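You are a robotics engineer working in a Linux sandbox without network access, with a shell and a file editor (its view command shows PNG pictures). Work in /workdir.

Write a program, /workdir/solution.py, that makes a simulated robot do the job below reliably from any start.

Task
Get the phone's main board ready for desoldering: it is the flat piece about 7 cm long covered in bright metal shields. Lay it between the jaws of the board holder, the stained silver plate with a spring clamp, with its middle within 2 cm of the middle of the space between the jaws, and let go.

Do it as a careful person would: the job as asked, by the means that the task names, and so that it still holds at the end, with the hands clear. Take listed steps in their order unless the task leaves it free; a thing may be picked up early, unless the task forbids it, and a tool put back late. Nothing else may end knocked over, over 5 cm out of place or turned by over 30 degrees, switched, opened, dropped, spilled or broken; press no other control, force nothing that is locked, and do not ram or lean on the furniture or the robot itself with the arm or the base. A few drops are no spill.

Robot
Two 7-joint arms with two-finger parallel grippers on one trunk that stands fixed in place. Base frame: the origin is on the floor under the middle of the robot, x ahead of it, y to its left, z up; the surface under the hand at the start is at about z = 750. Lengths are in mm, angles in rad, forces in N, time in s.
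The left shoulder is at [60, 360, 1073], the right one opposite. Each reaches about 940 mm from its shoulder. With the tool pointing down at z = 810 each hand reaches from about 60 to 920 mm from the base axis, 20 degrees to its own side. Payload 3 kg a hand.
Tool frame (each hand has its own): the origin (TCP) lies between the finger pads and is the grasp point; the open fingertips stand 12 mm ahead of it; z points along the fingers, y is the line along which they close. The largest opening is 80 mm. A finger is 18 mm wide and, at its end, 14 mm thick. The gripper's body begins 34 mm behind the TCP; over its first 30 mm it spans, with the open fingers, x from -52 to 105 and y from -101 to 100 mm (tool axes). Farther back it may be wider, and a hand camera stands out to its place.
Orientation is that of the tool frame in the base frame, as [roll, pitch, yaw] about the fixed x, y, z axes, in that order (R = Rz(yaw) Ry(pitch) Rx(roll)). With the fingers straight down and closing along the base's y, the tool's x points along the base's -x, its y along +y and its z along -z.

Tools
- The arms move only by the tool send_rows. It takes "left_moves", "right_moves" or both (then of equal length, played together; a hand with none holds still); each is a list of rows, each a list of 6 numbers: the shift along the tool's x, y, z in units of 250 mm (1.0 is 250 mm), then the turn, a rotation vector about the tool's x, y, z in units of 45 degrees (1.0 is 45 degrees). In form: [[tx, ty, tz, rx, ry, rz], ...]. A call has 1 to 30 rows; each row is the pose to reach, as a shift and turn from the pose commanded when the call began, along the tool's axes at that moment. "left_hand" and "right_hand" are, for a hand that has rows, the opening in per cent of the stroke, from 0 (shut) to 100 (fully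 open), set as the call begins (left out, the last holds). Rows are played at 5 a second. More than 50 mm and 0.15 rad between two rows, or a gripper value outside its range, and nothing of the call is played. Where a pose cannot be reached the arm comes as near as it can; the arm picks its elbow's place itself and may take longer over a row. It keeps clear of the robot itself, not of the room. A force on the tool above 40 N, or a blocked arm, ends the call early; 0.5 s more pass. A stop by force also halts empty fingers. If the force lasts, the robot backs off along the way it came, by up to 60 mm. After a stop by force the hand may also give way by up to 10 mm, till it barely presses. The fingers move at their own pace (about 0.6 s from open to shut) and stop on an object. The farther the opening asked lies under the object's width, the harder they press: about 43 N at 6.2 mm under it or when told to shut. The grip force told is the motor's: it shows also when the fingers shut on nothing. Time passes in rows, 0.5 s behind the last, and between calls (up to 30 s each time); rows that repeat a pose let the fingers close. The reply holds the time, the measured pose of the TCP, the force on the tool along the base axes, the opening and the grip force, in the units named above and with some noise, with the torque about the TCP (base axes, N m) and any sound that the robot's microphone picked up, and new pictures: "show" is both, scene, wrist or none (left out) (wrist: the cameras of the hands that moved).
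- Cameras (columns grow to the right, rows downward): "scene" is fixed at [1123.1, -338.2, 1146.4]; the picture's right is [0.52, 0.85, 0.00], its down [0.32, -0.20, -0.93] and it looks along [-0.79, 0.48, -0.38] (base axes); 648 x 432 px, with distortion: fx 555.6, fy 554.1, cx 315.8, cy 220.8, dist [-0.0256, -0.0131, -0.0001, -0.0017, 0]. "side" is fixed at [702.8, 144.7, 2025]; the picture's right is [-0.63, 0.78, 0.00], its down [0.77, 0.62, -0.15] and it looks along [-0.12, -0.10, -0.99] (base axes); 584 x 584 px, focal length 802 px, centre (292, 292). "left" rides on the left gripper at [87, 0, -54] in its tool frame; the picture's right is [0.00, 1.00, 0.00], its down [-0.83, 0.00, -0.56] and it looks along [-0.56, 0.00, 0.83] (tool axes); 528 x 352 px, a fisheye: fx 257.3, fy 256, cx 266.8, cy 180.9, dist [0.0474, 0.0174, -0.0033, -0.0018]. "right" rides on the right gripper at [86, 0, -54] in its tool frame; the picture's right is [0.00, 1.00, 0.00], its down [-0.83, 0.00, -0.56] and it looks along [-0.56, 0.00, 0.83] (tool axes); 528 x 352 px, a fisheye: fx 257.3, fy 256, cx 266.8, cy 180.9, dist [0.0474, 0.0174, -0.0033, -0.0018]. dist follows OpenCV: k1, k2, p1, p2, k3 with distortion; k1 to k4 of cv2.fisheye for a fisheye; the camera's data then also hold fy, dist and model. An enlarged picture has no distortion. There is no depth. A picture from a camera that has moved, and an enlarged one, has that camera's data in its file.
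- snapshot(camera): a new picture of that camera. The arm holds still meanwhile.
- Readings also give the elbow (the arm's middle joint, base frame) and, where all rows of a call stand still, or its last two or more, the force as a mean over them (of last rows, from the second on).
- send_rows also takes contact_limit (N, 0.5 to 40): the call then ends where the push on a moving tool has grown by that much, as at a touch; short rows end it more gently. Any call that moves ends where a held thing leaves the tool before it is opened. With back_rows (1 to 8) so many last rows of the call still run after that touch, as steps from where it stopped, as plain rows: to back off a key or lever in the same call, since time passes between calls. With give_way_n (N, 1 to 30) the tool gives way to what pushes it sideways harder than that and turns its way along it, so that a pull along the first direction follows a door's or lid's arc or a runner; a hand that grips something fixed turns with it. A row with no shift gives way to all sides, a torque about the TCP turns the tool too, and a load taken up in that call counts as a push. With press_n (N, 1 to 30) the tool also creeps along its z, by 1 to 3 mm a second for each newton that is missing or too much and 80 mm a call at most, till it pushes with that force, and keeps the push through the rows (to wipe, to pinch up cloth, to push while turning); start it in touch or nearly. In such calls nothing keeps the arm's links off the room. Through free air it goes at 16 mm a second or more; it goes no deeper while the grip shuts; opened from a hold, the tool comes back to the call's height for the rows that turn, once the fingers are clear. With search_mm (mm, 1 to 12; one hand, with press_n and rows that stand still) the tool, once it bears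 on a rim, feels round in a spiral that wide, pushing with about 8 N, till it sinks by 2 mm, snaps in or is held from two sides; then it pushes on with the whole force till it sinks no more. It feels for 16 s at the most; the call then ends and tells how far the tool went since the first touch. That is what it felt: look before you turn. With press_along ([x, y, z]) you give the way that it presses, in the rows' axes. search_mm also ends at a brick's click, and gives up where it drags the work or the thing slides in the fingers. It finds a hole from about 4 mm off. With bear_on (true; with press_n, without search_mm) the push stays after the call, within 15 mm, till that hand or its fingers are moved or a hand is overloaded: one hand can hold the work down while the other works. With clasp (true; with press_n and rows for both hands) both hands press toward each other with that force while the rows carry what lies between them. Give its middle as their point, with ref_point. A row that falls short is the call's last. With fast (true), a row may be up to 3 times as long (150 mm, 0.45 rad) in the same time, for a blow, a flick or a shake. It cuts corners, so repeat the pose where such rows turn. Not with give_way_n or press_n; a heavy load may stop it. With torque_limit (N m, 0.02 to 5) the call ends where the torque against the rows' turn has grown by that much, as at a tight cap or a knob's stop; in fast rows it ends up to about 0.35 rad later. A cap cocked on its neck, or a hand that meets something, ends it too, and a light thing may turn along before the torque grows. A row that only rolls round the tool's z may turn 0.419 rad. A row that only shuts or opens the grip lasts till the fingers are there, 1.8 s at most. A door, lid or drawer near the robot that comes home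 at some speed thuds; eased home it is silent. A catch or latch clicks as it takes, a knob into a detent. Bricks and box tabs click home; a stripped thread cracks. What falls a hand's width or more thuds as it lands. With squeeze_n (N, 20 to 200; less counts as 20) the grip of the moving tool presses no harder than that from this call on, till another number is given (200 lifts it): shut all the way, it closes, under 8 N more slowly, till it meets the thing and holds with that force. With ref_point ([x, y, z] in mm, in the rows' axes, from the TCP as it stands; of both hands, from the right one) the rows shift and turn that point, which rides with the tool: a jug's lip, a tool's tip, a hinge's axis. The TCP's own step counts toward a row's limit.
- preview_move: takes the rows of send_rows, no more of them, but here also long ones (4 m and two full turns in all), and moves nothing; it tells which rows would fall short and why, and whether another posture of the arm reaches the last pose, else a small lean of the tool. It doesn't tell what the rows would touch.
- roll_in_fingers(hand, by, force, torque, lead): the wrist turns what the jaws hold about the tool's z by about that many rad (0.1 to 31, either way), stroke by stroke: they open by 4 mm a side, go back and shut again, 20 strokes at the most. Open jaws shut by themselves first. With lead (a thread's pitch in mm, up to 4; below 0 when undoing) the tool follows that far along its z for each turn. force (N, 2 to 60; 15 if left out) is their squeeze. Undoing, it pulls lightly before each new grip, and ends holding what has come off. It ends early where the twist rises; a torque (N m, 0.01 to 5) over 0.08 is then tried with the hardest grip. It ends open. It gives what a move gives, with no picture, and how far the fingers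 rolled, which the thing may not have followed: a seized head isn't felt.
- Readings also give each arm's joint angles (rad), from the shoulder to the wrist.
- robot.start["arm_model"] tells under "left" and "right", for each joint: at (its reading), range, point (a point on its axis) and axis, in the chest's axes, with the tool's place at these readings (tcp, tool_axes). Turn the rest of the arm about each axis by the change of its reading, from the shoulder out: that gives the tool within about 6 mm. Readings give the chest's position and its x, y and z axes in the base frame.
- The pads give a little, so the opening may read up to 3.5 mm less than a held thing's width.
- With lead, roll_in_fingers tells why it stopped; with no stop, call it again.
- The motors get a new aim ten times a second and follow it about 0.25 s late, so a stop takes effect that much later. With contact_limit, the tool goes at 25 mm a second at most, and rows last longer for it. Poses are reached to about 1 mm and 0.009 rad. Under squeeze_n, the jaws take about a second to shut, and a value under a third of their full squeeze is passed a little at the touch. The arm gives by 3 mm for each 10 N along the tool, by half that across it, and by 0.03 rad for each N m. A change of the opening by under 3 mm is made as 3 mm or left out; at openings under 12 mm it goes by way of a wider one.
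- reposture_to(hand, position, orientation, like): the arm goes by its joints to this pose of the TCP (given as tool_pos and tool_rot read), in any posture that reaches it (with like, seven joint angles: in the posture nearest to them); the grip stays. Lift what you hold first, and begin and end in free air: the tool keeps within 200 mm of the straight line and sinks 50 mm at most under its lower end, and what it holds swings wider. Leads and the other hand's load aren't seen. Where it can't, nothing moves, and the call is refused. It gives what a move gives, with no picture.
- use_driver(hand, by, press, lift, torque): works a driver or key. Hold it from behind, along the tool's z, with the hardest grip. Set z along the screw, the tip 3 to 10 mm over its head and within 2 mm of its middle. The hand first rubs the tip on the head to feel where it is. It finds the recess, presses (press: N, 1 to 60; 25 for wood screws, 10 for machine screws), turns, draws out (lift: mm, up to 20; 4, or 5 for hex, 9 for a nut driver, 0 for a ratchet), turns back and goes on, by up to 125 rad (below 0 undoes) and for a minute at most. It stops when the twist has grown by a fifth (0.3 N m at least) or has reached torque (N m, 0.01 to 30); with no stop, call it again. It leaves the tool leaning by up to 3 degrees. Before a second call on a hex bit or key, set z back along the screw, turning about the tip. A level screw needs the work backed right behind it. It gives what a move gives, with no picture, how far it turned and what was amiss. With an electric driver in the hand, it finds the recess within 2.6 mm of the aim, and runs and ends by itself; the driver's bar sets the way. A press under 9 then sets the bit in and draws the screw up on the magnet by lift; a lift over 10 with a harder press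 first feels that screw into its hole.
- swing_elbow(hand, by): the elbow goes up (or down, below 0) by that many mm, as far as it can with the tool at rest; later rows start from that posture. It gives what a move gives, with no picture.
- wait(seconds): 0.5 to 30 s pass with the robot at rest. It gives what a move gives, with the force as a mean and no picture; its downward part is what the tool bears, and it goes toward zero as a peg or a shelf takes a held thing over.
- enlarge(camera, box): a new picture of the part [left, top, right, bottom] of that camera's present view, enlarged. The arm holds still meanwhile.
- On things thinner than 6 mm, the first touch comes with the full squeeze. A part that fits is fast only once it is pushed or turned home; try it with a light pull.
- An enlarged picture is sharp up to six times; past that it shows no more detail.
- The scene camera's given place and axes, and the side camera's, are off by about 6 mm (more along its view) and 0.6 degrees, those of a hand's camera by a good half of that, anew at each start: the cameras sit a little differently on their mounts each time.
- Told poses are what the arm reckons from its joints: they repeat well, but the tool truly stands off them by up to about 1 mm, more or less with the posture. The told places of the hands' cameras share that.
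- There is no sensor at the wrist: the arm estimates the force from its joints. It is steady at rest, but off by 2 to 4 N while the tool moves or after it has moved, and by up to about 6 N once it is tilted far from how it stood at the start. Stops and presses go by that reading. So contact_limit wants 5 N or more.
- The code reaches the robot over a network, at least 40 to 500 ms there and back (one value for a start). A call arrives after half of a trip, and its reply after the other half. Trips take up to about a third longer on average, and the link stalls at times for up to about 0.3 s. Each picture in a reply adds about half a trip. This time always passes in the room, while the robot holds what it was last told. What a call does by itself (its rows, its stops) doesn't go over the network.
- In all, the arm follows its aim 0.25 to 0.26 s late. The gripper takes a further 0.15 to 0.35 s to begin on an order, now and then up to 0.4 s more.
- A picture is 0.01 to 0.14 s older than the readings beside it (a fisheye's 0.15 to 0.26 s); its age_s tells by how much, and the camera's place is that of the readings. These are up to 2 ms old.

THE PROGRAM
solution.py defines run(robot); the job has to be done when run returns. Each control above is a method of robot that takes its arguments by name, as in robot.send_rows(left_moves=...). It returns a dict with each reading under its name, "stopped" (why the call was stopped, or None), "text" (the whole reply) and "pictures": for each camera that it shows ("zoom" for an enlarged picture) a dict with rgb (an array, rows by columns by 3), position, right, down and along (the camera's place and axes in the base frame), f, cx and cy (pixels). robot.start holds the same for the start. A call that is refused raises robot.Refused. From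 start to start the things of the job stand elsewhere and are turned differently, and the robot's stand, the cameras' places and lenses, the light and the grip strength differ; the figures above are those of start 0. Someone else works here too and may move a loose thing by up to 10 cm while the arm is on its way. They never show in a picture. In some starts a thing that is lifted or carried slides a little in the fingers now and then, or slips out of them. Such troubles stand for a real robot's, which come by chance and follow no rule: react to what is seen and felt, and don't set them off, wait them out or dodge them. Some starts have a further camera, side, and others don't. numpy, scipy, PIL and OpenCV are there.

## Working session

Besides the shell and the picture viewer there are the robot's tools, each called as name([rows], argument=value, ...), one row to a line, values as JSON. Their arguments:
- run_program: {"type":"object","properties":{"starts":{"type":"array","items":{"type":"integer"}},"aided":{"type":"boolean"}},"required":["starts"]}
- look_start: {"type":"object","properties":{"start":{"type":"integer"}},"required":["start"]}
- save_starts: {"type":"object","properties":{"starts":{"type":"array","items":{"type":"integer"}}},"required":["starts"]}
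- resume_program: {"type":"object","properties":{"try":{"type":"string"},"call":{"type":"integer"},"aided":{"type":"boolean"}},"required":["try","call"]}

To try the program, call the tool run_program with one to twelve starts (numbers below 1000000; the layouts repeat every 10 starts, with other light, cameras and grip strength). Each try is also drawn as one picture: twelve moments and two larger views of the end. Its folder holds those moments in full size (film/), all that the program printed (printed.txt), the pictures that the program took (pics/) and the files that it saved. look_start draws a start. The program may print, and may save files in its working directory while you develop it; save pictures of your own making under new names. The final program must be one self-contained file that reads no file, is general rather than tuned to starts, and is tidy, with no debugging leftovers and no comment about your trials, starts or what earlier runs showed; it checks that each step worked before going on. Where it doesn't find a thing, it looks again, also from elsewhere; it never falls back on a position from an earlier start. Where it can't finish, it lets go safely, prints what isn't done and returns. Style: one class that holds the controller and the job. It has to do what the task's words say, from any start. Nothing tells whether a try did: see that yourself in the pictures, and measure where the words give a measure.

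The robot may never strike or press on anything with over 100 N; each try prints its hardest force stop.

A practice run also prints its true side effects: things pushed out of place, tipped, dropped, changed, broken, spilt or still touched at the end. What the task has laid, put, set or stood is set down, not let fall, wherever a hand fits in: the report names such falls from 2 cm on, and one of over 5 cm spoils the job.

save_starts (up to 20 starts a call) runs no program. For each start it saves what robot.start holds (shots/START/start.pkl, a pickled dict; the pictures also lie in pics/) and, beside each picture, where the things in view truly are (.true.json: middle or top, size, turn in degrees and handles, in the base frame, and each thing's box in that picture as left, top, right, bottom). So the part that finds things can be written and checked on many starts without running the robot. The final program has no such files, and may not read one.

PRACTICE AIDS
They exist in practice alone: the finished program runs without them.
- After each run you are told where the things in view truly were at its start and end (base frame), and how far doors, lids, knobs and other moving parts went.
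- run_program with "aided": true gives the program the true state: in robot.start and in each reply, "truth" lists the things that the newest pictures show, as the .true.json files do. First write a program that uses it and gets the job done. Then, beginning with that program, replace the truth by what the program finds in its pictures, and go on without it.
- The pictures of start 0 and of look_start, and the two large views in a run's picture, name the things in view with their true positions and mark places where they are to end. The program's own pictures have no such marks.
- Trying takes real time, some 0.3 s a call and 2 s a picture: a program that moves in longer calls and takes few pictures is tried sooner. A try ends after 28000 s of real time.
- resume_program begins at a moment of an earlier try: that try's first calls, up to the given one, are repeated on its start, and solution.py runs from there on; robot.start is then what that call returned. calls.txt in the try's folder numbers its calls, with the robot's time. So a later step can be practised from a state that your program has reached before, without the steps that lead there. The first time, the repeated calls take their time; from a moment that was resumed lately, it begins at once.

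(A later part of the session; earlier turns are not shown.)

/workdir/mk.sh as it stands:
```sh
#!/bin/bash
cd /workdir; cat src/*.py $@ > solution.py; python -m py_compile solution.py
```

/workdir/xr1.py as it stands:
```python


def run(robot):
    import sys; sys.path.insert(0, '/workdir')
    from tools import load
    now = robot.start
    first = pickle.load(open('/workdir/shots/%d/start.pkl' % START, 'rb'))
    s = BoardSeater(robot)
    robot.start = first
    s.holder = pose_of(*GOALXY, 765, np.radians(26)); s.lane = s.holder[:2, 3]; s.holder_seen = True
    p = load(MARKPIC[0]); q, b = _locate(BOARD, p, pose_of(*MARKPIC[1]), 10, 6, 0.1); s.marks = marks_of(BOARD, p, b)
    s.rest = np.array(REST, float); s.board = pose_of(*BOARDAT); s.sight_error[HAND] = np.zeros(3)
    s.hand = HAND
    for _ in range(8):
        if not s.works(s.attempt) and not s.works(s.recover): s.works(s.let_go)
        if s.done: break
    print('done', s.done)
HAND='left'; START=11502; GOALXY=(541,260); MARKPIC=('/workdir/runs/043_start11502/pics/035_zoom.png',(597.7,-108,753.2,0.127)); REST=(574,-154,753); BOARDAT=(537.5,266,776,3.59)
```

resume_program(try="043_start11502", call=55, aided=true)

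```text
start 11502: the program ran to its end; ended at 197 s after 45 calls; force stops 0; side effects: none; picture: runs/051_start11502/film.png
truly, at the start (base frame, mm): phone main board middle [607.0, -195.0, 754.0], turned -90.0 degrees; holder jaws top [543.0, 265.0, 772.0], turned -64.0 degrees; soldering iron middle [471.0, 305.0, 764.0], turned 180.0 degrees; zoom knob middle [522.0, 427.0, 997.0], turned to 0.0 degrees (shut 0.0, open 270.0); board holder middle [560.0, 273.0, 769.0], turned -64.0 degrees; holder jaw middle [569.0, 278.0, 771.0], slid to -3.0 (shut -3.0, open 8.0); copper wick end middle [550.0, 306.0, 765.0], turned to 0.0 degrees (shut -60.0, open 60.0); solder wick spool middle [511.0, 355.0, 764.0], turned -90.0 degrees; toothbrush middle [525.0, 117.0, 758.0], turned 129.0 degrees; microscope head middle [562.0, 450.0, 1048.0], slid to -0.0 (shut -20.0, open 20.0); focus knob middle [661.0, 374.0, 965.0], turned to -0.2 degrees (shut -300.0, open 300.0); solder paste jar middle [566.0, 370.0, 775.0], turned 10.0 degrees; crumpled tissue middle [600.0, 140.0, 760.0]; steel dipping dish middle [705.0, -310.0, 764.0], turned -90.0 degrees; used wick piece middle [551.0, 86.0, 753.0], turned -90.0 degrees; soldering iron cord middle [491.0, 195.0, 687.0]
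truly, at the end (base frame, mm): phone main board middle [542.0, 272.0, 773.0], turned 115.0 degrees; holder jaws top [544.0, 266.0, 772.0], turned -64.0 degrees; board holder middle [561.0, 274.0, 769.0], turned -64.0 degrees; holder jaw middle [573.0, 279.0, 771.0], slid to 0.0 (shut -3.0, open 8.0); copper wick end middle [550.0, 306.0, 765.0], turned to 0.0 degrees (shut -60.0, open 60.0); copper wick middle middle [540.0, 319.0, 764.0], turned to 0.2 degrees (shut -60.0, open 60.0); copper wick root middle [528.0, 331.0, 763.0], turned to 2.2 degrees (shut -60.0, open 60.0); soldering iron middle [471.0, 305.0, 764.0], turned 180.0 degrees; solder wick spool middle [511.0, 355.0, 764.0], turned -90.0 degrees; solder paste jar middle [566.0, 370.0, 775.0], turned 10.0 degrees; black screwdriver middle [644.0, 284.0, 768.0], turned -174.0 degrees; glue tube cap middle [666.0, 276.0, 776.0], turned 174.0 degrees; paste jar lid middle [635.0, 369.0, 764.0], turned -90.0 degrees; green chip middle [608.0, 394.0, 761.0], turned -94.0 degrees; glue tube middle [672.0, 335.0, 772.0], turned 174.0 degrees; crumpled tissue middle [600.0, 140.0, 760.0]
truly, parts that move: zoom knob turns from 0 (shut) to 270 (open) degrees: 0 at the start, 0 to 0 on the way, 0 at the end; holder jaw slides from -3 (shut) to 8 (open) mm: -3 at the start, -3 to 3.2 on the way, 0 at the end; copper wick end turns from -60 (shut) to 60 (open) degrees: 0 at the start, 0 to 0 on the way, 0 at the end; microscope head slides from -20 (shut) to 20 (open) mm: -0 at the start, -0 to -0 on the way, -0 at the end; focus knob turns from -300 (shut) to 300 (open) degrees: -0.2 at the start, -0.2 to -0.2 on the way, -0.2 at the end; tweezers arm turns from 0 (shut) to 3 (open) degrees: -0 at the start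, -0 to -0 on the way, -0 at the end; copper wick middle turns from -60 (shut) to 60 (open) degrees: 0.2 at the start, 0.2 to 0.2 on the way, 0.2 at the end; copper wick root turns from -60 (shut) to 60 (open) degrees: 2.2 at the start, 2.2 to 2.2 on the way, 2.2 at the end
done True
```

```bash
cd /workdir; cut -c1-150 $(ls -d runs/* | tail -1)/notes.txt | grep -vE "see_holder|changed by as|costs| way " | head -36; sed -i 's/BOARDAT=(573,-155,753,2.44)/BOARDAT=(537.5,266,776,3.59)/; s/GOALXY=(544,261)/GOALXY=(541,260)/' xr1.py; ./mk.sh dev.py xr1.py
```

```text
108.6 l see_board True 0.80 [572.7 -155.1 752.9 y139.8 p-0.4 r-0.3]  B[575.0, -152.0, 754.0] y50.0 t0 [753.0, 756.0]
111.6 l see_board True 0.83 [572.5 -155.1 753.1 y139.8 p-0.4 r-0.3]  B[575.0, -152.0, 754.0] y50.0 t0 [753.0, 756.0]
130.0 l grip 0.73 [4.3 -3.4 -12.6 y-179.3 p-0.6 r0.3]  B[574.0, -156.0, 755.0] y51.0 t1 [753.0, 756.0]
130.0 l width 38.40 [570.1 -154.0 765.2 y-40.1 p0.0 r-0.0]  B[574.0, -156.0, 755.0] y51.0 t1 [753.0, 756.0]
148.9 l grip 0.79 [3.7 0.3 -8.6 y-178.6 p8.9 r-0.7]  B[573.0, -157.0, 766.0] y-37.0 t9 [759.0, 772.0]
154.4 l grip 0.75 [3.6 0.5 -9.4 y-178.7 p-1.0 r-1.2]  B[572.0, -157.0, 765.0] y-37.0 t1 [763.0, 767.0]
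154.4 l FAIL-not deeper 
154.4 l unhook [-188.1 -397.4   -2.5 -133.2 -369.2   -1.7] 
157.7 l grip 0.79 [3.5 0.5 -9.4 y-178.7 p-0.6 r-1.3]  B[572.0, -157.0, 797.0] y-37.0 t1 [795.0, 799.0]
157.7 l FAIL-not lift True [3.5 0.5 -9.4 y-178.7 p-0.6 r-1.3] 
166.7 l grip 0.78 [3.2 0.1 -9.3 y-178.8 p-0.6 r-1.3]  B[536.0, 263.0, 796.0] y116.0 t7 [790.0, 801.0] H[560.0, 273.0, 769.0] y-64.0 jaw -3.0
166.7 l both [-7.6 1.3 29.7 y-179.8 p-7.1 r0.0] [23.   1.4 25.9] 
171.0 l grip 0.77 [3.0 -0.1 -9.2 y-178.7 p-0.5 r-1.1]  B[535.0, 267.0, 783.0] y115.0 t7 [778.0, 789.0] H[560.0, 273.0, 769.0] y-64.0 jaw -3.0
171.0 l both [-6.3 5.5 17.3 y179.7 p-7.0 r0.2] [24.4  5.3 13.5] 
177.8 l lag [2.1 -0.8 -1.0 y-0.3 p0.4 r0.0]  B[538.0, 271.0, 780.0] y115.0 t8 [775.0, 786.0] H[560.0, 273.0, 769.0] y-64.0 jaw -2.1
179.9 l grip 0.74 [3.0 -0.1 -9.0 y-178.7 p0.1 r-1.2]  B[538.0, 270.0, 777.0] y115.0 t7 [772.0, 782.0] H[560.0, 273.0, 769.0] y-64.0 jaw -2.8
179.9 l both [-2.4 7.0 10.8 y179.8 p-6.5 r-0.0] [28.3  6.8  7.3] 
186.9 l lag [1.9 -2.8 -0.7 y-0.4 p0.2 r-0.0]  B[542.0, 272.0, 776.0] y115.0 t5 [772.0, 780.0] H[560.0, 274.0, 769.0] y-64.0 jaw 1.4
186.9 l grip 0.78 [3.0 -0.0 -8.6 y-178.8 p2.0 r-1.1]  B[542.0, 272.0, 776.0] y115.0 t5 [772.0, 780.0] H[560.0, 274.0, 769.0] y-64.0 jaw 1.4
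186.9 l both [1.8 6.4 9.9 y179.5 p-4.7 r0.2] [32.5  6.2  7.3] 
196.0 l see_board True 0.85 [540.8 271.0 771.9 y-155.0 p-0.2 r-0.4]  B[542.0, 272.0, 773.0] y115.0 t0 [772.0, 775.0] H[561.0, 274.0, 769.0] y-64.0 jaw
196.0 l seated [-0.0 6.5 7.9 y179.6 p-0.1 r-0.4]  B[542.0, 272.0, 773.0] y115.0 t0 [772.0, 775.0] H[561.0, 274.0, 769.0] y-64.0 jaw 0.0
```

resume_program(try="043_start11502", call=594, aided=true)

```text
start 11502: the program ran to its end; ended at 1472 s after 68 calls; force stops 0; side effects: none; picture: runs/052_start11502/film.png
truly, at the start (base frame, mm): phone main board middle [607.0, -195.0, 754.0], turned -90.0 degrees; holder jaws top [543.0, 265.0, 772.0], turned -64.0 degrees; soldering iron middle [471.0, 305.0, 764.0], turned 180.0 degrees; zoom knob middle [522.0, 427.0, 997.0], turned to 0.0 degrees (shut 0.0, open 270.0); board holder middle [560.0, 273.0, 769.0], turned -64.0 degrees; holder jaw middle [569.0, 278.0, 771.0], slid to -3.0 (shut -3.0, open 8.0); copper wick end middle [550.0, 306.0, 765.0], turned to 0.0 degrees (shut -60.0, open 60.0); solder wick spool middle [511.0, 355.0, 764.0], turned -90.0 degrees; toothbrush middle [525.0, 117.0, 758.0], turned 129.0 degrees; microscope head middle [562.0, 450.0, 1048.0], slid to -0.0 (shut -20.0, open 20.0); focus knob middle [661.0, 374.0, 965.0], turned to -0.2 degrees (shut -300.0, open 300.0); solder paste jar middle [566.0, 370.0, 775.0], turned 10.0 degrees; crumpled tissue middle [600.0, 140.0, 760.0]; steel dipping dish middle [705.0, -310.0, 764.0], turned -90.0 degrees; used wick piece middle [551.0, 86.0, 753.0], turned -90.0 degrees; soldering iron cord middle [491.0, 195.0, 687.0]
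truly, at the end (base frame, mm): phone main board middle [536.0, 270.0, 774.0], turned 116.0 degrees; holder jaws top [539.0, 264.0, 772.0], turned -64.0 degrees; board holder middle [556.0, 272.0, 769.0], turned -64.0 degrees; holder jaw middle [568.0, 278.0, 771.0], slid to -0.0 (shut -3.0, open 8.0); copper wick end middle [550.0, 306.0, 768.0], turned to 0.0 degrees (shut -60.0, open 60.0); copper wick middle middle [540.0, 320.0, 766.0], turned to 0.2 degrees (shut -60.0, open 60.0); copper wick root middle [528.0, 331.0, 764.0], turned to 6.3 degrees (shut -60.0, open 60.0); soldering iron middle [471.0, 305.0, 764.0], turned 180.0 degrees; solder wick spool middle [511.0, 355.0, 764.0], turned -90.0 degrees; solder paste jar middle [566.0, 370.0, 775.0], turned 10.0 degrees; black screwdriver middle [644.0, 284.0, 768.0], turned -174.0 degrees; solder offcut middle [534.0, 154.0, 753.0], turned -90.0 degrees; glue tube cap middle [666.0, 276.0, 776.0], turned 174.0 degrees; paste jar lid middle [635.0, 369.0, 764.0], turned -90.0 degrees; soldering iron cord middle [491.0, 195.0, 687.0]; green chip middle [608.0, 394.0, 761.0], turned -94.0 degrees
truly, parts that move: zoom knob turns from 0 (shut) to 270 (open) degrees: 0 at the start, 0 to 0 on the way, 0 at the end; holder jaw slides from -3 (shut) to 8 (open) mm: -3 at the start, -3 to 1.3 on the way, -0 at the end; copper wick end turns from -60 (shut) to 60 (open) degrees: 0 at the start, 0 to 0 on the way, 0 at the end; microscope head slides from -20 (shut) to 20 (open) mm: -0 at the start, -0 to -0 on the way, -0 at the end; focus knob turns from -300 (shut) to 300 (open) degrees: -0.2 at the start, -0.2 to -0.2 on the way, -0.2 at the end; copper wick root turns from -60 (shut) to 60 (open) degrees: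 6.3 at the start, 6.3 to 6.3 on the way, 6.3 at the end; copper wick middle turns from -60 (shut) to 60 (open) degrees: 0.2 at the start, 0.2 to 0.2 on the way, 0.2 at the end; tweezers arm turns from 0 (shut) to 3 (open) degrees: -0 at the start, -0 to -0 on the way, -0 at the end
done True
```

```bash
cd /workdir; cut -c1-170 $(ls -d runs/* | tail -1)/notes.txt | grep -vE "see_holder|changed by as|costs| way " | head -36; ./mk.sh dev.py
```

```text
1335.4 l see_board True 0.86 [537.6 266.4 776.5 y-154.3 p7.7 r-0.7]  B[537.0, 270.0, 778.0] y116.0 t8 [772.0, 784.0] H[557.0, 272.0, 769.0] y-64.0
1339.0 l see_board True 0.89 [537.5 266.5 776.5 y-154.3 p7.8 r-0.3]  B[537.0, 270.0, 778.0] y116.0 t8 [772.0, 784.0] H[557.0, 272.0, 769.0] y-64.0
1353.1 l grip 0.81 [3.5 -3.3 -9.4 y179.4 p8.5 r-0.7]  B[539.0, 267.0, 778.0] y115.0 t8 [772.0, 784.0] H[557.0, 272.0, 769.0] y-64.0
1353.1 l width 38.60 [535.3 264.7 785.5 y25.6 p0.0 r0.0]  B[539.0, 267.0, 778.0] y115.0 t8 [772.0, 784.0] H[557.0, 272.0, 769.0] y-64.0
1356.7 l unhook [ 30.9  -3.2  16.5 -30.2  -2.5   7.1] 
1358.5 l grip 0.83 [3.7 -3.6 -9.4 y179.5 p10.3 r-1.1]  B[543.0, 269.0, 799.0] y115.0 t3 [796.0, 803.0] H[557.0, 272.0, 769.0] y-64.0
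1358.5 l FAIL-not lift False [3.7 -3.6 -9.4 y179.5 p10.3 r-1.1] 
1375.0 l see_board True 0.82 [574.7 -159.2 753.0 y140.0 p-0.5 r-0.2]  B[578.0, -157.0, 754.0] y50.0 t0 [753.0, 756.0]
1377.7 l see_board True 0.82 [574.7 -159.2 752.9 y140.0 p-0.4 r-0.2]  B[578.0, -157.0, 754.0] y50.0 t0 [753.0, 756.0]
1396.7 l grip 0.73 [3.1 -3.4 -12.5 y-179.0 p-0.6 r0.1]  B[576.0, -160.0, 755.0] y51.0 t0 [753.0, 756.0]
1396.7 l width 38.40 [573.0 -158.5 765.3 y-40.0 p-0.1 r-0.0]  B[576.0, -160.0, 755.0] y51.0 t0 [753.0, 756.0]
1415.1 l grip 0.77 [2.4 0.5 -8.8 y-178.8 p8.9 r0.1]  B[573.0, -156.0, 766.0] y-37.0 t9 [760.0, 772.0]
1420.5 l grip 0.76 [2.4 0.3 -9.7 y-178.6 p-0.6 r-0.8]  B[572.0, -156.0, 765.0] y-37.0 t1 [764.0, 767.0]
1427.3 l grip 0.81 [1.8 0.4 -7.6 y-178.7 p10.2 r0.4]  B[573.0, -156.0, 767.0] y-37.0 t10 [760.0, 773.0]
1432.8 l grip 0.76 [2.1 0.4 -8.0 y-178.7 p-1.2 r-0.5]  B[573.0, -155.0, 767.0] y-37.0 t1 [765.0, 768.0]
1432.8 l FAIL-not deeper 
1432.8 l unhook [-181.  -397.7   -0.8 -126.1 -369.3    0.7] 
1435.5 l grip 0.78 [2.2 0.6 -8.1 y-178.7 p-1.1 r-0.7]  B[573.0, -155.0, 799.0] y-37.0 t1 [797.0, 801.0]
1435.5 l FAIL-not lift True [2.2 0.6 -8.1 y-178.7 p-1.1 r-0.7] 
1444.6 l grip 0.76 [1.5 -0.1 -8.2 y-178.8 p-1.0 r-0.6]  B[528.0, 262.0, 799.0] y116.0 t7 [794.0, 804.0] H[557.0, 272.0, 769.0] y-64.0
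1444.6 l both [-11.4 3.9 32.8 y179.9 p-6.6 r0.5] [19.3  3.8 29.2] 
1449.2 l grip 0.76 [1.6 -0.0 -8.1 y-178.8 p-1.0 r-0.6]  B[527.0, 266.0, 785.0] y116.0 t7 [779.0, 790.0] H[557.0, 272.0, 769.0] y-64.0
1449.2 l both [-10.8 7.7 18.9 y179.9 p-7.1 r0.1] [19.9  7.6 15.1] 
1456.1 l lag [-2.0 0.6 -0.5 y-0.1 p0.1 r-0.1]  B[534.0, 269.0, 779.0] y116.0 t7 [774.0, 785.0] H[557.0, 272.0, 769.0] y-64.0 jaw -2.6
1458.1 l grip 0.76 [1.5 -0.2 -7.9 y-178.9 p0.2 r-0.4]  B[535.0, 269.0, 776.0] y116.0 t6 [772.0, 781.0] H[557.0, 272.0, 769.0] y-64.0 jaw -2.4
1458.1 l both [-2.3 6.7 10.1 y180.0 p-5.3 r0.6] [28.5  6.7  7.3] 
1462.3 l lag [-1.9 -0.2 1.1 y-0.1 p-0.6 r-0.3]  B[538.0, 271.0, 776.0] y116.0 t4 [772.0, 779.0] H[557.0, 272.0, 769.0] y-64.0 jaw 1.3
1462.3 l grip 0.77 [1.5 -0.4 -7.7 y-178.7 p1.1 r-0.0]  B[538.0, 271.0, 776.0] y116.0 t4 [772.0, 779.0] H[557.0, 272.0, 769.0] y-64.0 jaw 1.3
1462.3 l both [1.7 7.1 9.6 y-180.0 p-3.8 r0.7] [32.6  7.1  7.5] 
1471.0 l see_board True 0.82 [535.2 269.4 772.1 y-154.2 p-0.2 r-1.0]  B[536.0, 270.0, 774.0] y116.0 t1 [772.0, 775.0] H[556.0, 272.0, 769.0] y-64.0 jaw -0.0
1471.0 l seated [-0.1 7.1 7.7 y-179.8 p-0.0 r-1.0]  B[536.0, 270.0, 774.0] y116.0 t1 [772.0, 775.0] H[556.0, 272.0, 769.0] y-64.0 jaw -0.0
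```

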